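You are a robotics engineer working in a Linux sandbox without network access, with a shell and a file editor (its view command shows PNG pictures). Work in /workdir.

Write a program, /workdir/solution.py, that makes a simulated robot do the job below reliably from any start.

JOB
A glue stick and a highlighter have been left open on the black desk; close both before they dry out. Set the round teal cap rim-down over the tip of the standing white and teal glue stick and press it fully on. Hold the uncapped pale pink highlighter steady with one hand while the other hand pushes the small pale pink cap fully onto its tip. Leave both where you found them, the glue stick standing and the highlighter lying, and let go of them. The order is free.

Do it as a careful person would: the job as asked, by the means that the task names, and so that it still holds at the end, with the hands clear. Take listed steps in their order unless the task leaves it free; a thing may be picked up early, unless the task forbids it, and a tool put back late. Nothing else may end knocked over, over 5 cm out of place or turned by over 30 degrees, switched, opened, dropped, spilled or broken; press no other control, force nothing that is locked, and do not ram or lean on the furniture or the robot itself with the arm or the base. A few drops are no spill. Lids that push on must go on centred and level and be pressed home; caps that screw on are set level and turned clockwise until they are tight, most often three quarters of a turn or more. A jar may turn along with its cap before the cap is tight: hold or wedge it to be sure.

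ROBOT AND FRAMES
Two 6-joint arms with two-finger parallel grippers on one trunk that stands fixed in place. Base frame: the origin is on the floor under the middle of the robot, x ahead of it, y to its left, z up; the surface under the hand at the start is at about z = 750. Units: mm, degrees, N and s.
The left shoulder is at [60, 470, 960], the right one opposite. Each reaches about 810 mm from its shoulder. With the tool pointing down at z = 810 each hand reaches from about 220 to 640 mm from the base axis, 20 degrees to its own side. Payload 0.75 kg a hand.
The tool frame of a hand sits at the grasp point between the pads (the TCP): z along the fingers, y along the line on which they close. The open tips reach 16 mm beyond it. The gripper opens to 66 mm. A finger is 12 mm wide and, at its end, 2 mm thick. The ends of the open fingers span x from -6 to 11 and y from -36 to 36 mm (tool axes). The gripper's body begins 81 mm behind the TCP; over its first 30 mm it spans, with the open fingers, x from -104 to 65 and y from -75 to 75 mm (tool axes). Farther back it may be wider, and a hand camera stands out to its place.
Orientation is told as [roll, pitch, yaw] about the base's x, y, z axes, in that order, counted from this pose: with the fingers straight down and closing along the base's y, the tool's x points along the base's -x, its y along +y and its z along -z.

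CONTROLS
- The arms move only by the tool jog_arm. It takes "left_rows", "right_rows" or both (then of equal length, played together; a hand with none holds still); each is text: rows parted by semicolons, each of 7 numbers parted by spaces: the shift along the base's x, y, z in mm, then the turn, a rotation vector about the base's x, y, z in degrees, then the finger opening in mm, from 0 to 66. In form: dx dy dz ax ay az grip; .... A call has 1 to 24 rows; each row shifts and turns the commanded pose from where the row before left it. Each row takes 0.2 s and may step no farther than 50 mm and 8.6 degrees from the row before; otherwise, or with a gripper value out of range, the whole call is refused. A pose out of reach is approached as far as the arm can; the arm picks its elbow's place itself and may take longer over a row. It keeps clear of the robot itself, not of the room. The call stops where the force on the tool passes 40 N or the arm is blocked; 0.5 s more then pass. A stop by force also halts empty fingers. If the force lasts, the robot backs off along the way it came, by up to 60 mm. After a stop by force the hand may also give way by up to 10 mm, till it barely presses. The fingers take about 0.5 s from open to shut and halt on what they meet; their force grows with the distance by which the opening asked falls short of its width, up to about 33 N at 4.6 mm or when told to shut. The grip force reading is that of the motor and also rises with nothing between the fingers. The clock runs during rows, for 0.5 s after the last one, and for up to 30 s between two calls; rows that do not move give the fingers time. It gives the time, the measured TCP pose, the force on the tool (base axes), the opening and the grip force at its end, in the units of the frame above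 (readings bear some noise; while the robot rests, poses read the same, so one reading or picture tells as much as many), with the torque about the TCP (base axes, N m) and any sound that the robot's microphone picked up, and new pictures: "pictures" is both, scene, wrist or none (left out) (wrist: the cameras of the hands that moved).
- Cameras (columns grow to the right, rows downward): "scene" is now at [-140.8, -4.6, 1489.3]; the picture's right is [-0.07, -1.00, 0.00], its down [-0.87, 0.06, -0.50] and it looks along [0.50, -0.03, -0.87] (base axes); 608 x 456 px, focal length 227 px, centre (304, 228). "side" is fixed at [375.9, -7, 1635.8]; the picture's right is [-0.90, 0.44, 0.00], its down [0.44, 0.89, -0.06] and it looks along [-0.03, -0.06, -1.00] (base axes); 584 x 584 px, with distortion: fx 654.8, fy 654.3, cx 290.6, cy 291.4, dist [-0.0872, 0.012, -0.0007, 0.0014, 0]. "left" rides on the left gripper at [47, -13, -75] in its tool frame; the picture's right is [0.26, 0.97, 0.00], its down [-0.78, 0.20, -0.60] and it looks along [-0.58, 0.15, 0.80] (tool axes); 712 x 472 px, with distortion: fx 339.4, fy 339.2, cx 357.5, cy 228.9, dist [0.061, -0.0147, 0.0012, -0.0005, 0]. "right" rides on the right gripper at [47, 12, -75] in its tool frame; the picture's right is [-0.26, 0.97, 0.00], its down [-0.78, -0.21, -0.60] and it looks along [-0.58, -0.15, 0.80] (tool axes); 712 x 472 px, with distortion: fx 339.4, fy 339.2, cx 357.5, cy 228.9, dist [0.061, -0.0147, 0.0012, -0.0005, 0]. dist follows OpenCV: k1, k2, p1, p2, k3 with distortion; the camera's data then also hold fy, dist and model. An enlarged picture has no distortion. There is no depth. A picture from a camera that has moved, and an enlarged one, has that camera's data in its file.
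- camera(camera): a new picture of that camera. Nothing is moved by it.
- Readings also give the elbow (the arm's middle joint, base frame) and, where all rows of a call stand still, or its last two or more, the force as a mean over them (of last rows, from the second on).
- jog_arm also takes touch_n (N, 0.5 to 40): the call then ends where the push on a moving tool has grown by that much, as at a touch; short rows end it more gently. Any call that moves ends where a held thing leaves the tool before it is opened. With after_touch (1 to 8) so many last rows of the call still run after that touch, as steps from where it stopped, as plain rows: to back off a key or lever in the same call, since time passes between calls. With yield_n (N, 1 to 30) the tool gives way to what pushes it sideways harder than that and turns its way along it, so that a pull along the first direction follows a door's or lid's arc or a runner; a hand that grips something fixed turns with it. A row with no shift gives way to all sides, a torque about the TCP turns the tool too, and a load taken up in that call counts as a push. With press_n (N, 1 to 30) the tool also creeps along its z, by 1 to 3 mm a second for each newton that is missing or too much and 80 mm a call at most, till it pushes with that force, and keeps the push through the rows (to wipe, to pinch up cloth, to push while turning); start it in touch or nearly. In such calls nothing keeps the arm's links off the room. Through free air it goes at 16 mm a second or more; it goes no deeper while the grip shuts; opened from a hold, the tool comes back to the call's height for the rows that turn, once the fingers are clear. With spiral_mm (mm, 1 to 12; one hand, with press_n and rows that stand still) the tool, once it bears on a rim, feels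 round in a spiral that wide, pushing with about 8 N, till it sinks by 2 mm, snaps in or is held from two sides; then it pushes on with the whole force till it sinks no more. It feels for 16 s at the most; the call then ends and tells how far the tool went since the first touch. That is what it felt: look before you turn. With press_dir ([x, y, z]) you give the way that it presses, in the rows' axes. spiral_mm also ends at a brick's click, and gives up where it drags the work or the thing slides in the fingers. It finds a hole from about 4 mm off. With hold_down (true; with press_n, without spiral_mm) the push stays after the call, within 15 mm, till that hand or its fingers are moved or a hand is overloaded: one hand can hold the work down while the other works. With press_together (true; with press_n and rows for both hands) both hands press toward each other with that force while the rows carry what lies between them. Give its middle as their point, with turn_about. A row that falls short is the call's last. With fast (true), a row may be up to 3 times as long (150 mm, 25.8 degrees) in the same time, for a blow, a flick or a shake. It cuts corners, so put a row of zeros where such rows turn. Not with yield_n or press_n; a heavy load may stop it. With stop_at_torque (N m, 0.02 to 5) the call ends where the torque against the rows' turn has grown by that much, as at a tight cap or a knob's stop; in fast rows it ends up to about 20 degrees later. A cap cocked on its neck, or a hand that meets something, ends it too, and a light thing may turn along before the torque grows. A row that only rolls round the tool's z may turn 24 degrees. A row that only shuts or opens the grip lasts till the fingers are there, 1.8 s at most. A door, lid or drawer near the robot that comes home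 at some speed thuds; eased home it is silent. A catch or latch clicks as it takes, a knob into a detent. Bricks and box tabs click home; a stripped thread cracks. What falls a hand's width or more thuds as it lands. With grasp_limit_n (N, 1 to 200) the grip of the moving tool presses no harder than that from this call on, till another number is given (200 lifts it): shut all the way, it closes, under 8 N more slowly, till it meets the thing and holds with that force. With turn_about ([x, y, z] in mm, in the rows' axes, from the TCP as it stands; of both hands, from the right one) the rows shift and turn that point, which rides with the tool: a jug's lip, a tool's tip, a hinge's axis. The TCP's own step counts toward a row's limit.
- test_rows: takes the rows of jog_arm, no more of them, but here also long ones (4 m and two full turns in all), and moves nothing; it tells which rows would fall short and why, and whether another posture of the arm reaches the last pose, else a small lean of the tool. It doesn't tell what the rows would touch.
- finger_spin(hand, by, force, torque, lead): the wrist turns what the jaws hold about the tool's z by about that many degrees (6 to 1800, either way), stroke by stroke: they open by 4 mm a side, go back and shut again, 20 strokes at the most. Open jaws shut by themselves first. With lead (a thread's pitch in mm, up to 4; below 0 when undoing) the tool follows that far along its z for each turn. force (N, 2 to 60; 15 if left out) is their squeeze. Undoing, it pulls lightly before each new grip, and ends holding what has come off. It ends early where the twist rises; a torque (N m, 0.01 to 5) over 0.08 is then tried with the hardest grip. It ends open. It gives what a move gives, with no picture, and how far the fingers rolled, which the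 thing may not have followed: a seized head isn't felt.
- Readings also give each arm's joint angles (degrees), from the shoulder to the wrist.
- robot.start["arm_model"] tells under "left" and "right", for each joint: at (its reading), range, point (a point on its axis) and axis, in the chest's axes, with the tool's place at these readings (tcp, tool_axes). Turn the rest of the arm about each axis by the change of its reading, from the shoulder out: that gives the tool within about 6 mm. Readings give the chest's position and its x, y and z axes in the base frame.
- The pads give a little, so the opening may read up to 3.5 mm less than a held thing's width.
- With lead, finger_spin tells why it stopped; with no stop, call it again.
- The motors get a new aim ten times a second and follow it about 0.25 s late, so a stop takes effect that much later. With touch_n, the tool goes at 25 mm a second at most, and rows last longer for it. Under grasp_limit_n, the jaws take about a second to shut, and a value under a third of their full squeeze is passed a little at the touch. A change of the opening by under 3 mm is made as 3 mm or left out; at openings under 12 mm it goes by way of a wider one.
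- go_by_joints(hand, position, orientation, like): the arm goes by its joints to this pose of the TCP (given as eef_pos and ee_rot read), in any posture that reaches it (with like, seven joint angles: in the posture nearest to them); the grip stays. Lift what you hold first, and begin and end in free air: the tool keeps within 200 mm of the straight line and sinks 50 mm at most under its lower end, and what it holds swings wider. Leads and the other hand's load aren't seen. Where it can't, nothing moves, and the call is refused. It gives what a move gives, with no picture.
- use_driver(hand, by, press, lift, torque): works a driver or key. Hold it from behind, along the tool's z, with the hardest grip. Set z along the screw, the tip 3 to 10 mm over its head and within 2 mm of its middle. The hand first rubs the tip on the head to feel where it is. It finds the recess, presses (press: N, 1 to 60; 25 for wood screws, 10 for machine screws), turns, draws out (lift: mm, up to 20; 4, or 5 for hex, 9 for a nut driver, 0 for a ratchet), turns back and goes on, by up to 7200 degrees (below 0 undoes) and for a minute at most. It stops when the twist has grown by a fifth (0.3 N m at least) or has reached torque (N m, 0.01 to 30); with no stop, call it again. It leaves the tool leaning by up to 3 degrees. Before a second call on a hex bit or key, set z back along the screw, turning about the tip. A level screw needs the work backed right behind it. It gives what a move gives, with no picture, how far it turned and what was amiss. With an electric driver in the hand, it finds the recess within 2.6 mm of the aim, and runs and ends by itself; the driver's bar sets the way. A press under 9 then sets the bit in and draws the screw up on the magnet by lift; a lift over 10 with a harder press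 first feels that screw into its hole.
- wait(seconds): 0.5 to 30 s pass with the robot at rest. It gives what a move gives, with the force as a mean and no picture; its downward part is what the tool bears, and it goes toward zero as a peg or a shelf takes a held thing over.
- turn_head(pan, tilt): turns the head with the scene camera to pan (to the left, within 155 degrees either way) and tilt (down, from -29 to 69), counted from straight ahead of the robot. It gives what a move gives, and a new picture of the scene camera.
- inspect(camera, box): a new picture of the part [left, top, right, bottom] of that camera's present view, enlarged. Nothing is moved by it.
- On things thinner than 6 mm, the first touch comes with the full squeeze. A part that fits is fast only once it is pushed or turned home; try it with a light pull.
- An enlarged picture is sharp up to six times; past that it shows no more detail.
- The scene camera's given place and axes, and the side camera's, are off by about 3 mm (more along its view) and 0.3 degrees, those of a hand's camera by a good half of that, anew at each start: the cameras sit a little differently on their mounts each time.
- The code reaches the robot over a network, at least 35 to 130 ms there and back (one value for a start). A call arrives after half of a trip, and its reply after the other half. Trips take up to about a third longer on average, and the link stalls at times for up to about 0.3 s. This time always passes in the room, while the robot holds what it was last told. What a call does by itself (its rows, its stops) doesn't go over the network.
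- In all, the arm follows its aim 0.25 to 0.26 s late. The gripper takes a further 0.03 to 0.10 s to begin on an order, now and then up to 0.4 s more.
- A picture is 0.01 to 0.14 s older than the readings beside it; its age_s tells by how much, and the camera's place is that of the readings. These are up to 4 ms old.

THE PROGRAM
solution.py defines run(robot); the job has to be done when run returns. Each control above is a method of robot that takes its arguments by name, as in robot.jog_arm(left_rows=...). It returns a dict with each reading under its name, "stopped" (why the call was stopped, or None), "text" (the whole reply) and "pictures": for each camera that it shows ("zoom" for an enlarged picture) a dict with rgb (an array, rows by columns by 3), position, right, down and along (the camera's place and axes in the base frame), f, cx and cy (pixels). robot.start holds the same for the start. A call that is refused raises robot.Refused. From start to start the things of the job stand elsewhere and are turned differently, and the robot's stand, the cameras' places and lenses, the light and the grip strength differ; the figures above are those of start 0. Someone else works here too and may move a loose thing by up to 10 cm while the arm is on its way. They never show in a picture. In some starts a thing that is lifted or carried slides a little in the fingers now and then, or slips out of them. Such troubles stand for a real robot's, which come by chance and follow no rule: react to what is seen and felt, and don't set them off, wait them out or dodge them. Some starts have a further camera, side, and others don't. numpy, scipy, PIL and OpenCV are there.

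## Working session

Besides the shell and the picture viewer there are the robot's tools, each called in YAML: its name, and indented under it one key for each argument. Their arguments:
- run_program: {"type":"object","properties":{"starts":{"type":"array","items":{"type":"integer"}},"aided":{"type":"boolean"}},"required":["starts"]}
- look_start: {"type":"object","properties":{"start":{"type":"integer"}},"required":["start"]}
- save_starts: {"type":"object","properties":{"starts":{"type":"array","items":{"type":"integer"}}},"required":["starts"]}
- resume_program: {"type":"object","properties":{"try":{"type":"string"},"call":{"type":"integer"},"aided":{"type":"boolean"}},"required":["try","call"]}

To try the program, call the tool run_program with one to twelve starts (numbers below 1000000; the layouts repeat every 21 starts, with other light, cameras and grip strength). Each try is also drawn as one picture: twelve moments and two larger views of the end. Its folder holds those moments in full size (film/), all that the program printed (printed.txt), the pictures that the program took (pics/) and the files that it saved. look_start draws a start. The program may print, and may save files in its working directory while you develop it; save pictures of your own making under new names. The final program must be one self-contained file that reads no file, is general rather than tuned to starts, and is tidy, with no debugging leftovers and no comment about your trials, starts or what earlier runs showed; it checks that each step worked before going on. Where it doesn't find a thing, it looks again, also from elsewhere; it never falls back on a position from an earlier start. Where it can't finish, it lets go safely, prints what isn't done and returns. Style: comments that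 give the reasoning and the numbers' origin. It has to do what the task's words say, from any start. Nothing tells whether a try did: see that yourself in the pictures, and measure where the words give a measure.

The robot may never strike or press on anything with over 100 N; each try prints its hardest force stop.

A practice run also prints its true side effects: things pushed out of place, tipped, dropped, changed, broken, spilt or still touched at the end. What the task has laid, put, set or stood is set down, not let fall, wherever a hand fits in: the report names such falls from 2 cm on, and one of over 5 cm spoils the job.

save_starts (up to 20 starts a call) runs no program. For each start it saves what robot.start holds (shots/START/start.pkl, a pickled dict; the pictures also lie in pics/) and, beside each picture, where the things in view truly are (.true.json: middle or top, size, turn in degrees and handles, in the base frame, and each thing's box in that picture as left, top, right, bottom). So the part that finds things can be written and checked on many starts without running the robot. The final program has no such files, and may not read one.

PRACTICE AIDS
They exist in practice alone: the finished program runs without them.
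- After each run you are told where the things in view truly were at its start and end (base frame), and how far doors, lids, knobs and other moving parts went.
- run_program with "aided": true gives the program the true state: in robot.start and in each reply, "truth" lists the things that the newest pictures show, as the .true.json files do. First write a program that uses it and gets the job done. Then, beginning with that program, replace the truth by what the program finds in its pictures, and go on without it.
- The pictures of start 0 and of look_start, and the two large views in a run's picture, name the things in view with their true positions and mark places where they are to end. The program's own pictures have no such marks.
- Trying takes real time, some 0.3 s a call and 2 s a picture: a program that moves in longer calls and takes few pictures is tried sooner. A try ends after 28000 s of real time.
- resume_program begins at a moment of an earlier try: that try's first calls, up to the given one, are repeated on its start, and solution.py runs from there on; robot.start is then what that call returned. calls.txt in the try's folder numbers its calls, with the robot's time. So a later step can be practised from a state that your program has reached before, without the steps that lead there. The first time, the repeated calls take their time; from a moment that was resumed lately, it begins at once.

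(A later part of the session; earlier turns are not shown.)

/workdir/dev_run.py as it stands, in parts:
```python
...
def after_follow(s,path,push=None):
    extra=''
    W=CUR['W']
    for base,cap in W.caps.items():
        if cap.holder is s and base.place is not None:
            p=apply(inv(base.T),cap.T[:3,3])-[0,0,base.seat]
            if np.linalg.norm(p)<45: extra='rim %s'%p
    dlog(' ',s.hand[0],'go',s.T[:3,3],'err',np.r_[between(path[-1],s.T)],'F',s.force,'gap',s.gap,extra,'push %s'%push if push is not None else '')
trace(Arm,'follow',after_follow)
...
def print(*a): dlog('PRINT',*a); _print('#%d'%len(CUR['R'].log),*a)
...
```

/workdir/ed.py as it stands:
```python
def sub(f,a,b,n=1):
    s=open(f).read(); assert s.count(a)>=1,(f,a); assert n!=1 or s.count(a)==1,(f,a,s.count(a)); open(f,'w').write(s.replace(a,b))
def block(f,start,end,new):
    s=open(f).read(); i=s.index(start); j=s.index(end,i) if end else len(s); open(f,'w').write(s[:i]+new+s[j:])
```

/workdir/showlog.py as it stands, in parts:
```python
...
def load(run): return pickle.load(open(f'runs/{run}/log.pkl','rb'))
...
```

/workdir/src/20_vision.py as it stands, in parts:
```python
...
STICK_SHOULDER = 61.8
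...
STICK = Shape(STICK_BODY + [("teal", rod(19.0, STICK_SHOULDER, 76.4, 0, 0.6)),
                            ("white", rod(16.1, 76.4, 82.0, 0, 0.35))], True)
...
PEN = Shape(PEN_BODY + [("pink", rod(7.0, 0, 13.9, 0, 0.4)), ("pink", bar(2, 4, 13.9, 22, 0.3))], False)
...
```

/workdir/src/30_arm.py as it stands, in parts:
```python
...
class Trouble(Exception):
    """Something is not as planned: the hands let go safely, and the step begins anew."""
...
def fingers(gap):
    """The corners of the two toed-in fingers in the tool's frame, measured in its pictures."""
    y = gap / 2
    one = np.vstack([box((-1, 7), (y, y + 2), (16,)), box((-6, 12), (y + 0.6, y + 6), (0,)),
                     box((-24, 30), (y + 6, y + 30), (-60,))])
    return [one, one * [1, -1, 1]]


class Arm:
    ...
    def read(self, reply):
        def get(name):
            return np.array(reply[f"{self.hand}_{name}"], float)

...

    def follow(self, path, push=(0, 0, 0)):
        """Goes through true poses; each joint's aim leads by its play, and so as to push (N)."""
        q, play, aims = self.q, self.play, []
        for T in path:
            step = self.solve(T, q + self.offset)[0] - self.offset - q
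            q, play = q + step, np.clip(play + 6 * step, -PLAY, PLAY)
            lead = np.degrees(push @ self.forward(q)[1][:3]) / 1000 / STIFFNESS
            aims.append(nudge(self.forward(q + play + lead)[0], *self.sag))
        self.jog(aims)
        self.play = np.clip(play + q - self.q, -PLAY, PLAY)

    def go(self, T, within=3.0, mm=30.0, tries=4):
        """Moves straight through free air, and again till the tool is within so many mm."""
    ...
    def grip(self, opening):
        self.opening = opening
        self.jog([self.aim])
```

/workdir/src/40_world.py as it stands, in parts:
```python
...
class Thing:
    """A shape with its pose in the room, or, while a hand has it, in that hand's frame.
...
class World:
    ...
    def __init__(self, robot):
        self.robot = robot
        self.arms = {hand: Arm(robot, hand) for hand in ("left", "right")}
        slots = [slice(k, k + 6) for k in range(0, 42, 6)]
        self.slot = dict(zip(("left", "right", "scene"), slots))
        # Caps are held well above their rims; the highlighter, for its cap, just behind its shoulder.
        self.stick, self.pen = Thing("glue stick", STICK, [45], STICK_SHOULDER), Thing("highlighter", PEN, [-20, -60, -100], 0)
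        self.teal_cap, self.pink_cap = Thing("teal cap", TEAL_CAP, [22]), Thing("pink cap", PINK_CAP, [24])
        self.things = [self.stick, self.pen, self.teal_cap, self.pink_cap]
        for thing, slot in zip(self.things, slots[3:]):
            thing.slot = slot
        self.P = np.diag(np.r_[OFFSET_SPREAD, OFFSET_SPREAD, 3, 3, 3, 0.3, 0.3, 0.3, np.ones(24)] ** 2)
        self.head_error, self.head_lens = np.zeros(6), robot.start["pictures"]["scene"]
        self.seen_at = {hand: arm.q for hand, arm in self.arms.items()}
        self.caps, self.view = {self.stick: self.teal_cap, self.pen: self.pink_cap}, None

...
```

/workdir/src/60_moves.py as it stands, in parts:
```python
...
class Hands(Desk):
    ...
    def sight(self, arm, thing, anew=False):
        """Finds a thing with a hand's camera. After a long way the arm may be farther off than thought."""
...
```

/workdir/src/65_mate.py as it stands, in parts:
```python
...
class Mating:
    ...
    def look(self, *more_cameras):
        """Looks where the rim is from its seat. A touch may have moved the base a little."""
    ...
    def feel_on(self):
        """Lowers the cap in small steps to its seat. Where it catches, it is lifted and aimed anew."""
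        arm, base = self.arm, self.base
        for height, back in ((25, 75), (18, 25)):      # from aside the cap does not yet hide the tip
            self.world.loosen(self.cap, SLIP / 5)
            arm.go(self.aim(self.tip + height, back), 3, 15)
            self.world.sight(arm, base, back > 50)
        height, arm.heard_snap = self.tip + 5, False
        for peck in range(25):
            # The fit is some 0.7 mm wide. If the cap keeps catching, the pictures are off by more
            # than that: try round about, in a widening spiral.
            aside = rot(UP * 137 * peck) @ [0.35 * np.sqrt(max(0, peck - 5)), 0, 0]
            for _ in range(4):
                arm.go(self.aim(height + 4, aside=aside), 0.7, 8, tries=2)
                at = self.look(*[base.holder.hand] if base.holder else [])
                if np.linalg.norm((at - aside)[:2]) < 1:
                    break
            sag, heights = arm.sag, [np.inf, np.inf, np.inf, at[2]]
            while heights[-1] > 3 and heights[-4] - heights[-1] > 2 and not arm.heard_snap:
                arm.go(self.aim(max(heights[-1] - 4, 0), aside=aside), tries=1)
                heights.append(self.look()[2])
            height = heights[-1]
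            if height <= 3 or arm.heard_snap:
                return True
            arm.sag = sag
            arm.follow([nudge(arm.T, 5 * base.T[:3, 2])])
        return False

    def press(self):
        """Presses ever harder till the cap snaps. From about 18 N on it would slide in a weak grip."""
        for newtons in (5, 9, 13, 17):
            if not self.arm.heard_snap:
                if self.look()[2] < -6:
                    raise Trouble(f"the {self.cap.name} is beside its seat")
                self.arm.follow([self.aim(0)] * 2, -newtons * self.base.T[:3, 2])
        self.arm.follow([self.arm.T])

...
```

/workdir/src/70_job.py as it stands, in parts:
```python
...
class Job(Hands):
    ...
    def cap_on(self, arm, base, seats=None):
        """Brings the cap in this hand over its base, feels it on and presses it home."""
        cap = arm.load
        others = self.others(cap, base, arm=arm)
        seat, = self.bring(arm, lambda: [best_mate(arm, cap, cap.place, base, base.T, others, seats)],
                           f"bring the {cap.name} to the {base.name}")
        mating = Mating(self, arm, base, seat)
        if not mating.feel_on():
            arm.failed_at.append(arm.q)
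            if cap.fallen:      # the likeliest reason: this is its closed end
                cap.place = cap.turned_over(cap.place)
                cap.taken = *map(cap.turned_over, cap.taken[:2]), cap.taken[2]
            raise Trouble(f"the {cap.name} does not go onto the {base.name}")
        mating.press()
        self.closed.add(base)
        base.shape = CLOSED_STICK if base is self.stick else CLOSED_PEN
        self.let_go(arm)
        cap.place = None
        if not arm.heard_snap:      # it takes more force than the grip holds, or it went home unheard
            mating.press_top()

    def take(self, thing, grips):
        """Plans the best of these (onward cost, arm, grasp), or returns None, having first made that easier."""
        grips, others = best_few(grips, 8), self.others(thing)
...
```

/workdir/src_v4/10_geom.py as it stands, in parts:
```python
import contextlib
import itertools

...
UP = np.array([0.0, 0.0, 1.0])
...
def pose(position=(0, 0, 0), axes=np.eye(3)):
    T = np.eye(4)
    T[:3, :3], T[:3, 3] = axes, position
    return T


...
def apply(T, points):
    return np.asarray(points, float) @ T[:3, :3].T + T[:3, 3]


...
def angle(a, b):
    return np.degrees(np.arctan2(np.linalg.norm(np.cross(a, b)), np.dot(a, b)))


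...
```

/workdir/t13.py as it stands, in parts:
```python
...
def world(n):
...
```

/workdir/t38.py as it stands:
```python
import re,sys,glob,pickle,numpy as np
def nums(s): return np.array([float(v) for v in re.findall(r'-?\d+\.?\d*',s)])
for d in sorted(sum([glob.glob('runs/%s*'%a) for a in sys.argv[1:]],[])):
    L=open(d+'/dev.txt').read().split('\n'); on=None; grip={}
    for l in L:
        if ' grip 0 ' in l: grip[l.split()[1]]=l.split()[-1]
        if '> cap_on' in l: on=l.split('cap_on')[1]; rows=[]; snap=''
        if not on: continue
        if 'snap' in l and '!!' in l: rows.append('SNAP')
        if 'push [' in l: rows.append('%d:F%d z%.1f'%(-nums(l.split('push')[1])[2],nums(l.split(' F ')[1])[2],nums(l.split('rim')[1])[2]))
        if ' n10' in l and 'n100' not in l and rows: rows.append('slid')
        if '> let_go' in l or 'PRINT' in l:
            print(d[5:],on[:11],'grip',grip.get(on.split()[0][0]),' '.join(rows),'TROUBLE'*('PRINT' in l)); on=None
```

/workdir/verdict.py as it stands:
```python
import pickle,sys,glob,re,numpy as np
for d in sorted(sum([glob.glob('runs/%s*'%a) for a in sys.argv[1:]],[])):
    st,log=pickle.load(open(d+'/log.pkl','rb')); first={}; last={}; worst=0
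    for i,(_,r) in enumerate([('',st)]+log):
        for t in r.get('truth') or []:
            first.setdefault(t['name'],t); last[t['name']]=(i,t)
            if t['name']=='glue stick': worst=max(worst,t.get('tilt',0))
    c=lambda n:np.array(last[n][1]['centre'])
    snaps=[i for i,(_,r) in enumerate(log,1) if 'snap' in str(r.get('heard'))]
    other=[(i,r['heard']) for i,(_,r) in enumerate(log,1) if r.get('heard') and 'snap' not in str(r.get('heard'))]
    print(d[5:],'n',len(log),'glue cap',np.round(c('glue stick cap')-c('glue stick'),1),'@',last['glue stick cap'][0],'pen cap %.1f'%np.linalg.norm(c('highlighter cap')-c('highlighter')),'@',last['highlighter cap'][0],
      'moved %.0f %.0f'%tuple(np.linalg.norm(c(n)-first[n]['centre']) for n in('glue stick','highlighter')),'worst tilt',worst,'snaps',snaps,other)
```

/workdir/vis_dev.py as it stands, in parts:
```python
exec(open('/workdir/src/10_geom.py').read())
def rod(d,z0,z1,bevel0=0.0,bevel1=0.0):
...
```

```bash
cd /workdir && python3 t38.py 025 026 027 028 029 2>&1 | cut -c1-220
```

```text
025_start16  left glue  grip 32.2 5:F14 z0.5 9:F16 z0.5 SNAP 13:F18 z-0.0 
025_start16  left highl grip 33.2 SNAP 5:F15 z-2.4 
025_start17  left glue  grip 25.0 5:F10 z0.6 9:F16 z1.1 SNAP 13:F24 z0.3 
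025_start17  left highl grip 24.6 SNAP 5:F12 z-2.2 
025_start18  left glue  grip 33.0 5:F15 z1.8 SNAP 9:F13 z0.3 
025_start18  left highl grip 33.5 SNAP 5:F16 z-0.1 
025_start19  right glue grip 24.2  TROUBLE
025_start19  left glue  grip 23.8 5:F2 z2.7 9:F15 z1.6 SNAP 13:F19 z0.7 
025_start19  left highl grip 24.5 SNAP 5:F15 z0.4 
025_start20  right glue grip 32.7 5:F12 z0.5 SNAP 9:F16 z-0.2 
025_start20  left highl grip 32.7 SNAP 5:F14 z-0.5 
025_start21  left glue  grip 33.4 5:F11 z0.9 9:F16 z0.9 SNAP 13:F20 z-0.0 
025_start21  left highl grip 33.1 SNAP 5:F12 z-0.5 
025_start22  left glue  grip 23.3 5:F13 z1.3 SNAP 9:F15 z0.0 
025_start22  left highl grip 23.3  TROUBLE
025_start22  right high grip 23.0  TROUBLE
025_start22  right high grip 23.2  TROUBLE
025_start25  left glue  grip 32.4 5:F16 z2.5 SNAP 9:F17 z0.5 
025_start25  left highl grip 32.8 5:F12 z0.4 slid SNAP 9:F14 z0.3 
Traceback (most recent call last):
  File "/workdir/t38.py", line 4, in <module>
    L=open(d+'/dev.txt').read().split('\n'); on=None; grip={}
      ~~~~^^^^^^^^^^^^^^
FileNotFoundError: [Errno 2] No such file or directory: 'runs/026_start22/dev.txt'
```

```bash
cd /workdir && python3 t38.py 027 028 029 2>&1 | cut -c1-220
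```

```text
027_start21  left glue  grip 32.2 5:F9 z1.0 9:F16 z1.0 SNAP 13:F18 z0.1 
027_start21  left highl grip 33.0 SNAP 5:F7 z-1.3 
027_start22  left glue  grip 22.7 5:F14 z0.9 SNAP 9:F17 z-0.3 
027_start22  left highl grip 22.7 5:F9 z0.1 SNAP 9:F19 z-1.1 
027_start23  right glue grip 32.7 5:F11 z0.5 SNAP 9:F15 z0.0 
027_start23  left highl grip 33.2 SNAP 5:F10 z0.5 
027_start24  right glue grip 33.5 SNAP 5:F17 z0.9 
027_start24  left highl grip 33.6 5:F12 z-0.0 SNAP 9:F19 z0.3 
027_start26  left glue  grip 32.7 5:F14 z-0.1 SNAP 9:F22 z-1.3 
027_start26  left highl grip 33.1 SNAP 5:F17 z0.3 
027_start27  left glue  grip 24.5 5:F13 z0.4 SNAP 9:F14 z-0.6 
027_start27  left highl grip 24.0 SNAP 5:F15 z-0.7 
028_start28  left glue  grip 32.6 5:F15 z1.1 SNAP 9:F16 z0.3 
028_start28  left highl grip 33.2 SNAP 5:F14 z-0.7 
028_start29  left glue  grip 33.0 5:F10 z0.9 SNAP 9:F15 z0.0 
028_start29  left highl grip 33.1 SNAP 5:F12 z-1.0 
028_start30  left glue  grip 33.5 5:F6 z0.3 9:F9 z0.3 13:F9 z-0.7 SNAP 17:F20 z0.2 
028_start30  left highl grip 32.7 SNAP 5:F9 z-0.4 
028_start31  left glue  grip 24.7 5:F11 z1.1 9:F16 z0.9 13:F20 z0.5 17:F23 z-0.7 21:F26 z-5.8 slid TROUBLE
029_start31  left glue  grip 25.3 5:F12 z0.8 5:F16 z0.5 5:F15 z1.7 9:F15 z1.3 5:F16 z2.9 SNAP 13:F21 z1.4 5:F14 z2.3 
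029_start31  left highl grip 24.8 SNAP 5:F9 z-1.1 
029_start32  left glue  grip 33.0 5:F2 z0.9 5:F9 z0.8 5:F2 z1.3 9:F13 z0.6 5:F5 z2.1 SNAP 13:F21 z-0.2 slid 5:F12 z-1.5 
029_start32  left highl grip 33.0 5:F7 z0.6 5:F7 z-0.5 5:F8 z1.2 9:F10 z0.5 5:F8 z0.9 SNAP 13:F21 z-1.0 5:F9 z0.9 
029_start33  left glue  grip 22.8 SNAP 5:F15 z-0.1 
029_start33  left highl grip 22.6 5:F4 z0.8 5:F11 z0.2 SNAP 5:F11 z-1.7 
029_start34  left glue  grip 32.9 5:F7 z0.7 5:F12 z0.6 5:F8 z1.1 SNAP 9:F15 z0.1 5:F9 z0.5 
029_start34  left highl grip 33.0 SNAP 5:F11 z-0.7 
029_start35  left glue  grip 32.2 5:F6 z1.3 5:F14 z0.8 5:F5 z1.6 9:F14 z0.9 5:F12 z1.7 SNAP 13:F25 z-0.3 5:F9 z1.1 
```

```bash
cd /workdir && grep -n "push \[" runs/028_start31/dev.txt | head -8 | cut -c1-200; python3 - <<'E'
import pickle
st,log=pickle.load(open('runs/028_start31/log.pkl','rb'))
import re
L=open('runs/028_start31/dev.txt').read().split('\n')
n=[int(l.split()[0][1:]) for l in L if 'push [' in l][0]
for i,(_,r) in enumerate(log,1):
    if n-8<=i<=n+12:
        tr={t['name']:t for t in r.get('truth') or []}
        print(i,r['call'][0],r.get('clock'),r.get('heard'),[(k,tr[k]['centre'],tr[k].get('tilt')) for k in ('glue stick','glue stick cap') if k in tr])
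print(log[n][1]['text'][:1500])
E
```

```text
132:#102   l go [401.3  35.8 841.2] err [ 1.2  0.3  1.1 -0.1 -0.1 -0.2] F [-7.   9.  11.2] gap 23.9 rim [1.3 0.3 1.1] push [ 0. -0. -5.]
136:#104   l go [400.9  35.8 841. ] err [ 0.8  0.4  0.9  0.  -0.2 -0.3] F [ 7.8 -8.5 16.7] gap 23.9 rim [0.9 0.4 0.9] push [ 0. -0. -9.]
140:#106   l go [400.2  36.2 840.6] err [ 0.2  0.8  0.5  0.1 -0.2 -0. ] F [  7.8 -11.2  20. ] gap 23.9 rim [0.2 0.9 0.5] push [  0.  -0. -13.]
144:#108   l go [399.4  37.2 839.3] err [-0.5  1.7 -0.7  0.2  0.1  0.4] F [ 4.1 -5.3 23.3] gap 23.9 rim [-0.6  1.8 -0.7] push [  0.  -0. -17.]
148:#110   l go [396.2  39.6 834. ] err [-3.6  3.9 -6.   1.   0.7  0.3] F [ 6.4 -8.8 26.8] gap 23.8 rim [-4.   4.4 -5.8] push [  0.1  -0.1 -21. ]
94 inspect None None [('glue stick', [393.0, 37.0, 791.0], 0), ('glue stick cap', [394.0, 36.0, 845.0], 0)]
95 jog_arm 91.5 None [('glue stick', [393.0, 37.0, 791.0], 0), ('glue stick cap', [393.0, 36.0, 841.0], 0)]
96 inspect None None [('glue stick', [393.0, 37.0, 791.0], 0), ('glue stick cap', [393.0, 37.0, 841.0], 0)]
97 jog_arm 92.7 None [('glue stick', [393.0, 37.0, 791.0], 1), ('glue stick cap', [392.0, 38.0, 835.0], 0)]
98 inspect None None [('glue stick', [393.0, 37.0, 791.0], 1), ('glue stick cap', [392.0, 38.0, 835.0], 0)]
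99 jog_arm 93.9 None [('glue stick', [393.0, 37.0, 791.0], 0), ('glue stick cap', [393.0, 37.0, 831.0], 0)]
100 inspect None None [('glue stick', [393.0, 37.0, 791.0], 0), ('glue stick cap', [393.0, 37.0, 831.0], 0)]
101 inspect None None [('glue stick', [393.0, 37.0, 791.0], 0), ('glue stick cap', [393.0, 37.0, 831.0], 0)]
102 jog_arm 95.5 None [('glue stick', [393.0, 37.0, 791.0], 0), ('glue stick cap', [393.0, 37.0, 831.0], 0)]
103 inspect None None [('glue stick', [393.0, 37.0, 791.0], 0), ('glue stick cap', [393.0, 37.0, 831.0], 0)]
104 jog_arm 96.9 None [('glue stick', [393.0, 37.0, 791.0], 0), ('glue stick cap', [393.0, 37.0, 831.0], 0)]
105 inspect None None [('glue stick', [393.0, 37.0, 791.0], 0), ('glue stick cap', [393.0, 37.0, 831.0], 0)]
106 jog_arm 98.3 None [('glue stick', [393.0, 37.0, 791.0], 0), ('glue stick cap', [393.0, 37.0, 831.0], 1)]
107 inspect None None [('glue stick', [393.0, 37.0, 791.0], 1), ('glue stick cap', [392.0, 37.0, 830.0], 1)]
108 jog_arm 100.0 None [('glue stick', [392.0, 38.0, 791.0], 1), ('glue stick cap', [391.0, 38.0, 830.0], 1)]
109 inspect None None [('glue stick', [392.0, 38.0, 791.0], 1), ('glue stick cap', [391.0, 38.0, 830.0], 1)]
110 jog_arm 101.8 None [('glue stick', [390.0, 39.0, 792.0], 3), ('glue stick cap', [389.0, 40.0, 830.0], 3)]
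111 inspect None None [('glue stick', [390.0, 39.0, 792.0], 3), ('glue stick cap', [389.0, 40.0, 830.0], 3)]
112 turn_head 103.6 None [('glue stick', [390.0, 39.0, 792.0], 3), ('glue stick cap', [388.0, 41.0, 830.0], 3)]
113 inspect None None [('glue stick', [390.0, 39.0, 792.0], 3), ('glue stick cap', [388.0, 41.0, 830.0], 3)]
114 jog_arm 106.1 None [('glue stick', [392.0, 38.0, 867.0], 3), ('glue stick cap', [391.0, 39.0, 905.0], 3)]
1.76 times; it has an f, cx and cy of its own
```

```bash
cd /workdir && cp -r src src_v5 && python3 - <<'E'
from ed import *
sub('src/30_arm.py','''    def follow(self, path, push=(0, 0, 0)):
        """Goes through true poses; each joint's aim leads by its play, and so as to push (N)."""
        q, play, aims = self.q, self.play, []
        for T in path:
''','''    def follow(self, path, pushes=0):
        """Goes through true poses; each joint's aim leads by its play, and so as to push (N, at each pose)."""
        q, play, aims = self.q, self.play, []
        for T, push in zip(path, np.broadcast_to(pushes, (len(path), 3))):
''')
block('src/65_mate.py','    def press(self):',None,'''    def push(self, T, newtons):
        """Pushes for a second, and eases off in the same call: a snap between two calls goes unheard."""
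        self.arm.follow([T] * 6, np.outer([1, 1, 1, 1, 1, 0], -newtons * self.base.T[:3, 2]))

    def press(self):
        """Presses ever harder till the cap snaps. From about 18 N on it would slide in a weak grip."""
        for newtons in (5, 9, 13, 17):
            if not self.arm.heard_snap:
                if self.look()[2] < -6:
                    raise Trouble(f"the {self.cap.name} is beside its seat")
                self.push(self.aim(0), newtons)
        self.arm.follow([self.arm.T])

    def press_top(self):
        """With the cap let go, presses on its top with shut fingertips, aiming anew for each press."""
        arm, base, R = self.arm, self.base, self.arm.T[:3, :3]
        tip = min(fingers(0)[0] * [1, 0, 1] @ R.T, key=lambda corner: corner[2])

        def aim(height):
            return pose(apply(base.T, UP * (base.shape.z1 + height)) - tip, R)

        arm.grip(0)
        for newtons in (5, 11, 17):      # these read some 8 N higher, and such caps take 25 N at the most
            if not arm.heard_snap:
                for height in (18, 10, 6):
                    arm.go(aim(height), 1, 10)
                    self.world.sight(arm, base)
                self.push(aim(0), newtons)
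        arm.go(aim(25), mm=10, tries=2)
        arm.grip(self.cap.opening)
''')
sub('src/70_job.py','''        if not arm.heard_snap:      # it takes more force than the grip holds, or it went home unheard
            mating.press_top()
''','''        if not arm.heard_snap:      # it takes more force than the grip holds, or it went home unheard
            mating.press_top()
        if not arm.heard_snap:
            print(f"The {cap.name} sits on the {base.name} and was pressed hard, but was not heard to snap.")
''')
sub('dev_run.py',"'push %s'%push if push is not None else ''","'push %s'%push[0] if push is not None else ''")
E
./show.sh 030_start37 70 90 | cut -c1-200; ./show.sh 030_start38 196 210 | cut -c1-200
```

```text
#70 l teal cap ok 0.76 n100 [-0. 0. 0.] [ 2.7 -23.6 12.6] doubt [0.2 0.4] err [ 5.5 5.3 -0.1] tilt 1
#70 l glue stick ok 0.95 n100 [-0. 0.1 0.1] [-0.4 -1.1 0.6] doubt [1.8 0.4] err [ 6.1 4.8 -0. ] tilt 0
#71 l go [385.2 48.7 859.6] err [ 0.2 -0. -1.4 0.3 0.1 -0.3] F [-0.2 2.2 1.1] gap 23.9 rim [ 0.1 0.1 21.3] 
#72 l go [384.8 47.8 859.8] err [-0.2 -0.9 -1.1 0.1 0. -0. ] F [ 7.1 -10.6 -5.3] gap 23.9 rim [-0.2 -0.9 21.6] 
#73 l teal cap ok 0.76 n100 [-0. 0. 0.1] [ 1.2 -9.8 5.3] doubt [0.2 0.3] err [ 5. 4.8 -0.7] tilt 0
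#73 l glue stick ok 0.95 n100 [-0.1 -0.1 0.1] [-0.3 -1.4 0.8] doubt [0.8 0.4] err [ 6. 4.8 -0. ] tilt 0
#74 l go [385.3 47.9 860.3] err [ 0.6 -1. -0.6 0.2 0.1 0.3] F [-1. 0.6 -9.1] gap 23.9 rim [ 0.5 -0.9 22.1] 
#75 l go [387. 46.9 864.7] err [ 2.2 -2. 3.7 -0.5 -0.2 0.2] F [ 11.2 -15.5 -4.9] gap 23.9 rim [ 2.3 -2.2 26.5] 
#76 l teal cap ok 0.83 n100 [ 0. 0. -0.] [ 0.3 -2.7 1.4] doubt [0.2 0.3] err [5.5 4.8 0.4] tilt 1
#76 l glue stick ok 0.94 n100 [ 0. 0.4 -0.1] [-0.2 -0.8 0.4] doubt [1.2 0.4] err [ 6. 4.9 -0. ] tilt 0
#77 l go [383.8 51.2 858.7] err [-0.8 2.2 -1.4 0.1 -0.1 -0.1] F [ 4.9 -4.8 4.4] gap 23.9 rim [-0.7 2.3 20.5] 
#78 l teal cap ok 0.72 n100 [ 0. -0. 0.1] [-1.6 13.9 -7.4] doubt [0.2 0.3] err [5.3 4.8 0.1] tilt 0
#78 l glue stick ok 0.95 n100 [-0.4 0. 0.3] [-0.3 0.7 -0.4] doubt [1.4 0.4] err [ 6. 4.9 -0. ] tilt 0
#79 l go [383.9 50.1 858.8] err [-0.7 1.1 4.7 -0.1 -0.3 -0.1] F [-6.8 9.1 7.7] gap 23.9 rim [-0.6 1.1 20.6] 
#80 l teal cap ok 0.72 n100 [ 0. -0. 0.1] [-1.6 13.6 -7.2] doubt [0.2 0.3] err [5.6 5.7 0.3] tilt 1
#80 l glue stick ok 0.95 n100 [0. 0.4 0.2] [ 0.4 -2. 2. ] doubt [0.9 0.4] err [ 5.9 5.7 -0. ] tilt 1
#81 l go [384.3 48. 858.7] err [-0.2 -0.7 4.7 -0.6 -0.4 0. ] F [-8.8 11.8 9.2] gap 23.9 rim [-0. -0.9 20.5] 
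#82 l teal cap ok 0.72 n100 [-0. 0. -0.2] [-0.2 2.1 -1.1] doubt [0.2 0.3] err [ 5.3 5.7 -0.6] tilt 1
#82 l glue stick ok 0.96 n100 [0.2 0.7 0.1] [0.8 1.3 1.3] doubt [1.4 0.4] err [ 5. 6.3 -0. ] tilt 2
#83 l go [384.6 43.9 858.2] err [ 0.1 -3.8 4.6 -0.5 -0.5 -0.2] F [-9.8 10.7 9.2] gap 23.9 rim [ 0.4 -3.9 20. ] 
#84 l teal cap ok 0.68 n100 [-0. -0. 0.1] [ 0.2 -1.4 0.8] doubt [0.2 0.3] err [ 5.4 5.8 -1.2] tilt 1
#84 l glue stick NO 0.94 n100 [-0. 0.4 -0.2] [2. 0.3 3.4] doubt [2. 0.5] err [ 5. 8.3 -1. ] tilt 5
#85 l teal cap ok 0.69 n100 [ 0. -0. 0.2] [ 1.4 -10. 5.2] doubt [0.2 0.3] err [ 5.6 5.8 -1.2] tilt 1
#85 l glue stick NO 0.94 n100 [ 0.1 0.4 -0.1] [1.5 1.5 2.9] doubt [2.1 0.5] err [ 5. 8.3 -1. ] tilt 5
#86 l teal cap ok 0.72 n100 [-0. -0. 0.] [ 2.9 -22.8 12.1] doubt [0.1 0.3] err [ 5.7 5.7 -1.2] tilt 1
#86 l glue stick NO 0.95 n100 [ 0. 0.4 -0. ] [1.4 1. 3.2] doubt [2.1 0.5] err [ 6. 8.3 -1. ] tilt 5
#86 PRINT Beginning anew: the glue stick is not where it was.
#86 > recover
#86 > survey
#88 > put_back left
#88 > bring left
#88 > travel left
#89 l go [386. 49.6 903.3] err [ 1.8 4.7 -14.5 1.6 0.9 0.5] F [-0.6 1.1 -9.5] gap 23.9 
#196 l teal cap ok 0.88 n100 [ 0. 0.1 -0.4] [ 0.3 3.2 -1.4] doubt [0.1 0.1] err [-1.2 -5. -0.2] tilt 2
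#196 l glue stick ok 0.93 n100 [0.1 0.3 0.1] [ 0. -2.2 0.9] doubt [1.4 0.4] err [-2.2 -5.4 -0. ] tilt 0
#197 l go [360.3 2.1 862.5] err [-0.4 -0.6 1.6 -0.2 -0.1 0.2] F [ 5.6 -8.2 2.1] gap 23.8 rim [ 0.3 -0.6 22.1] 
#198 l teal cap ok 0.87 n100 [ 0. 0. -0.3] [ 1.3 -4.7 2.5] doubt [0.1 0.1] err [-1.4 -5.1 -0.2] tilt 2
#198 l glue stick ok 0.93 n100 [-0.1 -0.2 0.3] [ 0.1 -1.9 0.7] doubt [1.2 0.4] err [-2.1 -5.4 -0. ] tilt 0
#199 l go [359. 1.7 860.9] err [-1.7 -1.1 2.8 -0.3 -0.2 0. ] F [ 1.5 -3.3 6.1] gap 23.8 rim [-0.8 -1.2 20.4] 
#200 l teal cap ok 0.86 n100 [ 0.1 0. -0.4] [-0.3 8.2 -3.8] doubt [0.1 0.1] err [-1.9 -5.5 0.2] tilt 2
#200 l glue stick ok 0.93 n100 [-0.3 0.2 0. ] [ 0.1 -2.2 0.9] doubt [1.2 0.4] err [-2.2 -5.3 -0. ] tilt 0
#201 l go [359.7 1.4 860.6] err [-0.9 -1.5 4.3 -0.5 -0.3 -0.1] F [ 1.1 -4.4 10.8] gap 23.8 rim [ 0. -1.6 20.2] 
#202 l teal cap ok 0.87 n100 [ 0. 0. -0.2] [ 1.2 -4.7 2.5] doubt [0.1 0.1] err [-1.9 -4.4 0. ] tilt 1
#202 l glue stick ok 0.93 n100 [ 0.2 0.1 -0.1] [ 0.4 -2.3 0.7] doubt [0.8 0.4] err [-2.1 -5.2 -0. ] tilt 1
#203 l go [360.2 1.4 860.6] err [-0.6 -1.7 4.5 -0.7 -0.3 -0. ] F [-4.6 3.5 11.6] gap 23.8 rim [ 0.3 -1.9 20.1] 
#204 l teal cap ok 0.86 n100 [ 0. 0.1 -0.5] [ 1. -1.1 0.9] doubt [0.1 0.1] err [-1.2 -4.7 0.1] tilt 2
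#204 l glue stick ok 0.93 n100 [-0.2 0.2 0.4] [-0.4 4.1 -2.8] doubt [0.8 0.4] err [-2. -5.2 -0. ] tilt 1
#205 l go [362.3 4.6 857.5] err [ 1.2 1.4 1.5 -0.1 -0. -0.2] F [-8.7 11. 10.7] gap 24.1 rim [ 1.6 1.7 17.1] 
#206 l teal cap ok 0.83 n101 [ 0.7 0.1 -3.1] [12.1 -1.7 4.1] doubt [0.1 0.1] err [-2.2 -4.8 -0.4] tilt 12
#206 l glue stick NO 0.91 n100 [ 0.3 -0.1 -0. ] [-1.9 0.8 -4. ] doubt [1.2 0.4] err [-3. -7.2 -1. ] tilt 4
#207 l teal cap ok 0.85 n101 [ 0.2 0.3 -1.9] [ 5.4 5.2 -0.1] doubt [0.6 0.9] err [-1.4 -4.2 -0.5] tilt 18
#207 l glue stick NO 0.90 n100 [ 0.4 -0.1 -0.3] [-2.3 -1.9 -2.6] doubt [1.3 0.4] err [-2. -8.2 -1. ] tilt 5
#208 l teal cap ok 0.85 n100 [ 0. -0.1 0.1] [-0.2 4. -0.5] doubt [0.6 0.9] err [-1.3 -4.4 -0.6] tilt 18
#208 l glue stick NO 0.90 n100 [ 0.5 0. -0.2] [-2.4 -2.1 -2.5] doubt [1.3 0.4] err [-2. -8.2 -1. ] tilt 4
#208 PRINT Beginning anew: the glue stick is not where it was.
#208 > recover
#208 > survey
#210 > put_back left
#210 > bring left
#210 > travel left
```

```bash
cd /workdir && python3 verdict.py 025 027 028 029 2>&1 | cut -c1-200; cat t17.py | head -30; cat benchall.sh; sed -n 1,60p bench.py
```

```text
025_start16 n 225 glue cap [ 0.  0. 39.] @ 225 pen cap 70.7 @ 220 moved 1 5 worst tilt 5 snaps [90, 194] []
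025_start17 n 342 glue cap [ 0.  0. 39.] @ 342 pen cap 72.1 @ 337 moved 1 4 worst tilt 2 snaps [78, 312] []
025_start18 n 194 glue cap [ 0.  0. 39.] @ 194 pen cap 72.1 @ 194 moved 1 2 worst tilt 1 snaps [68, 164] []
025_start19 n 300 glue cap [ 0.  0. 39.] @ 300 pen cap 71.4 @ 300 moved 1 1 worst tilt 5 snaps [170, 270] []
025_start20 n 194 glue cap [ 0.  0. 39.] @ 194 pen cap 71.4 @ 194 moved 1 2 worst tilt 1 snaps [65, 164] []
025_start21 n 501 glue cap [ 0.  0. 39.] @ 501 pen cap 71.4 @ 501 moved 1 26 worst tilt 4 snaps [151, 472] []
025_start22 n 858 glue cap [ 0.  0. 39.] @ 812 pen cap 102.0 @ 858 moved 1 120 worst tilt 0 snaps [73] []
025_start25 n 485 glue cap [ 0.  0. 39.] @ 485 pen cap 71.4 @ 485 moved 1 2 worst tilt 4 snaps [301, 453] []
027_start21 n 364 glue cap [ 0.  0. 39.] @ 364 pen cap 71.4 @ 364 moved 2 11 worst tilt 4 snaps [97, 331] []
027_start22 n 267 glue cap [ 0.  0. 39.] @ 262 pen cap 70.7 @ 262 moved 1 2 worst tilt 2 snaps [125, 237] []
027_start23 n 232 glue cap [ 0.  0. 39.] @ 227 pen cap 71.4 @ 232 moved 0 3 worst tilt 4 snaps [99, 202] []
027_start24 n 191 glue cap [ 0.  0. 39.] @ 191 pen cap 71.4 @ 191 moved 2 4 worst tilt 5 snaps [61, 162] []
027_start26 n 240 glue cap [ 0.  0. 39.] @ 235 pen cap 72.1 @ 235 moved 1 1 worst tilt 2 snaps [112, 210] []
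027_start27 n 308 glue cap [ 0.  0. 39.] @ 308 pen cap 72.1 @ 308 moved 3 1 worst tilt 1 snaps [62, 275] []
028_start28 n 277 glue cap [ 0.  0. 39.] @ 272 pen cap 72.1 @ 272 moved 1 1 worst tilt 2 snaps [99, 247] []
028_start29 n 379 glue cap [ 0.  0. 39.] @ 379 pen cap 72.1 @ 379 moved 1 1 worst tilt 3 snaps [166, 348] []
028_start30 n 300 glue cap [ 0.  0. 39.] @ 295 pen cap 71.4 @ 295 moved 5 3 worst tilt 2 snaps [116, 269] []
028_start31 n 177 glue cap [ 34. -18.   0.] @ 177 pen cap 55.3 @ 177 moved 136 0 worst tilt 90 snaps [] []
029_start31 n 319 glue cap [ 0.  0. 39.] @ 319 pen cap 71.4 @ 319 moved 9 1 worst tilt 4 snaps [178, 289] []
029_start32 n 315 glue cap [ 0.  0. 39.] @ 315 pen cap 72.1 @ 310 moved 1 5 worst tilt 4 snaps [161, 278] []
029_start33 n 214 glue cap [ 0.  0. 39.] @ 214 pen cap 72.1 @ 209 moved 3 4 worst tilt 1 snaps [72, 181] []
029_start34 n 339 glue cap [ 0.  0. 39.] @ 334 pen cap 71.4 @ 339 moved 2 3 worst tilt 5 snaps [187, 309] []
029_start35 n 385 glue cap [ 0.  0. 39.] @ 385 pen cap 55.4 @ 385 moved 9 0 worst tilt 3 snaps [84] []
import re,sys,numpy as np
np.set_printoptions(precision=1,suppress=True)
def nums(s): return np.array([float(v) for v in re.findall(r'-?\d+\.?\d*',s)])
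for run in sys.argv[1:]:
    L=open('runs/%s/dev.txt'%run).read().split('\n'); rows=[]; on=False
    for l in L:
        if '> cap_on' in l: on=True; rows=[]; name=l.split('cap_on')[1]; n0=int(l.split()[0][1:])
        if on and 'RIM' in l:
            cam=l.split()[1]; v=nums(l.split('RIM')[1]); rows.append((cam,v))
        if on and ('> let_go' in l or 'PRINT' in l):
            on=False; tip=14 if 'glue' in name else 13
            txt=''
            for cam in sorted(set(c for c,_ in rows)):
                a=np.array([v for c,v in rows if c==cam and v[2]<tip-3]); 
                if len(a): txt+=' %s in: %s last z %.1f |'%(cam,np.median(a,0)[[0,1,3,4]],a[-1,2])
            print(run,name,int(l.split()[0][1:])-n0,'calls',txt, 'TROUBLE' if 'PRINT' in l else '')
#!/bin/bash
# usage: benchall.sh MODE [layouts]
cd /workdir; M=$1; shift; L=${@:-$(seq 0 20)}; A=(); B=(); i=0
for n in $L; do if (( i++ % 2 )); then A+=($n); else B+=($n); fi; done
OMP_NUM_THREADS=1 timeout 560 python3 bench.py $M ${A[@]} > b1.txt 2>&1 &
OMP_NUM_THREADS=1 timeout 560 python3 bench.py $M ${B[@]} > b2.txt 2>&1; wait; sort -n b1.txt b2.txt | sed -E "s/ (teal|pink) [0-9]+ let_go//g; s/ wait\[[0-9 -]*\]//g; s/Beginning anew: //g" | cut -c1-${W:-250}
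# kinematic bench for the planner: perfect sight, perfect arms; reports clearances
from devlib import *
import json,os
TRIES=3
import devlib; devlib.TRIES=4
TN={'glue stick':'glue stick','teal cap':'glue stick cap','highlighter':'highlighter','pink cap':'highlighter cap'}
def layout(n):
    tr={}
    for m in (n,n+21):
        for f in glob.glob('shots/%d/pics/*.true.json'%m):
            j=json.load(open(f))
            for t in (j if isinstance(j,list) else j['things']): tr.setdefault(t['name'],t)
    P={k:true_pose(tr[v]) for k,v in TN.items() if v in tr}
    c=apply(P['highlighter'],PEN.middle)*[1,1,0]+[0,0,750]
    P.setdefault('teal cap',pose(c+[159,158,0])); P.setdefault('pink cap',pose(c+[53,10,0],rot([0,0,45])))
    return P
OVS=pickle.load(open('my/ov.pkl','rb'))
EDGE=110
class Bench(Job):
    def __init__(s,n,P):
        class Fake: start=pickle.load(open('shots/%d/start.pkl'%n,'rb'))
        Job.__init__(s,Fake); s.P0=P; s.nclosed=P.get('closed',0); s.steps=[]; s.near={}; s.OV=View(OVS[n]); s.overview=s.OV; s.phase=''; s.top=0; s.keep={}
        for t in s.things: s.keep[t]=P[t.name]
        for a in s.arms.values(): s.patch(a)
    def note(s,a):
        b=Bulk(a.gap,a.load.shape,a.load.place) if a.load else Bulk(a.gap)
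        for t in s.things:
            if t.place is None or t is a.load or t.holder or t is s.target: continue
            pts=apply(inv(a.T),skin(t.shape,t.T)); d=min((pts@e[:,:3].T+e[:,3]).max(1).min() for e in b.planes)
            if d<s.near.get(t.name,(99,))[0]: s.near[t.name]=(round(d),s.phase)
        o,=[x for x in s.arms.values() if x is not a]
        if s.phase not in('cap_on','let_go'):
            pts=apply(inv(a.T),Bulk(o.gap).skin(o.T)); d=min((pts@e[:,:3].T+e[:,3]).max(1).min() for e in b.planes)
            if d<s.near.get('hand',(99,))[0]: s.near['hand']=(round(d),s.phase)
        if a.load: s.top=max(s.top,apply(a.load.T,a.load.shape.bounds)[:,2].min()-DESK)
    target=None
    def patch(s,a):
        def follow(path,push=(0,0,0)):
            for T in path:
                if a.load: T=nudge(T,UP*max(0,DESK-apply(T@a.load.place,skin(a.load.shape,np.eye(4)))[:,2].min()))
                a.q,miss=a.solve(T,a.q); s.note(a)
                if miss>3: s.steps.append('MISS%d'%miss)
            if np.any(push): a.heard_snap=True
        def swing_to(q):
            w=list(a.way(a.q,q,2+int(abs(q-a.q).max()/35)))
            for u,v in zip(w,w[1:]):
                if (v<a.range[:,0]).any() or (v>a.range[:,1]).any(): s.steps.append('RANGE')
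                for p in np.linspace(u,v,8): a.q=p; s.note(a)
        def grip(o): a.opening=o; a.gap=o if o else 2*s.target.shape.radius-1.3
        a.follow,a.swing_to,a.grip=follow,swing_to,grip
    def look(s,name,things,*a,**k): return things
    def watch(s): pass
    def survey(s,things):
        s.overview=s.OV
        for t in things:
            if t.place is None: s.put(t,s.keep[t],np.ones(6))
            if not t.taken: s.home[t]=s.P0.get(t.name+' home',t.T)
        if s.P0.pop('closed',0):
            for b,sh in ((s.stick,CLOSED_STICK),(s.pen,CLOSED_PEN))[:s.nclosed]: s.closed.add(b); b.shape=sh; s.caps[b].place=None
    def pick(s,arm,thing,G,q,far):
```

```bash
cd /workdir && python3 - <<'E'
from ed import *
sub('src/65_mate.py','''            sag, heights = arm.sag, [np.inf, np.inf, np.inf, at[2]]
            while heights[-1] > 3 and heights[-4] - heights[-1] > 2 and not arm.heard_snap:
                arm.go(self.aim(max(heights[-1] - 4, 0), aside=aside), tries=1)
                heights.append(self.look()[2])
''','''            sag, axis, heights = arm.sag, base.T[:3, 2], [np.inf, np.inf, np.inf, at[2]]
            # Friction alone may hold the arm for two steps; but if the base leans, the cap has caught.
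            while heights[-1] > 3 and heights[-4] - heights[-1] > 2 and not arm.heard_snap:
                arm.go(self.aim(max(heights[-1] - 4, 0), aside=aside), tries=1)
                heights.append(self.look()[2])
                if heights[-2] - heights[-1] < 1 and angle(axis, base.T[:3, 2]) > 1.5:
                    break
''')
sub('src/40_world.py','''        self.stick, self.pen = Thing("glue stick", STICK, [45], STICK_SHOULDER), Thing("highlighter", PEN, [-20, -60, -100], 0)
''','''        self.stick = Thing("glue stick", STICK, [45], STICK_SHOULDER)
        self.pen = Thing("highlighter", PEN, [-20, -60, -100], 0)
''')
sub('src/10_geom.py','import contextlib\n','''"""Closes a glue stick and a highlighter that lie open on a black desk.

The arms' readings are some millimetres and degrees off, while the caps fit to within a millimetre.
So the hands are guided by sight: each thing's known shape is fitted to enlarged pictures, and one
Kalman filter keeps track of both the things' poses and the errors of the arms' joints.

The glue stick is capped where it stands. The highlighter is held upright on the desk by one hand,
so that the desk bears the push, is capped by the other, and is laid back. A cap is felt on in small
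steps and pressed till it is heard to snap. After each step, and after any trouble, the desk is
surveyed anew, and what is still amiss is done next.
"""

import contextlib
''')
sub('bench.py','def follow(path,push=(0,0,0)):','def follow(path,push=0):')
E
awk 'length>120{print FILENAME": "FNR": "length}' src/*.py; ./build.sh dev_run.py; python3 -m pyflakes --version 2>/dev/null
```

```text
1662 solution.py
```

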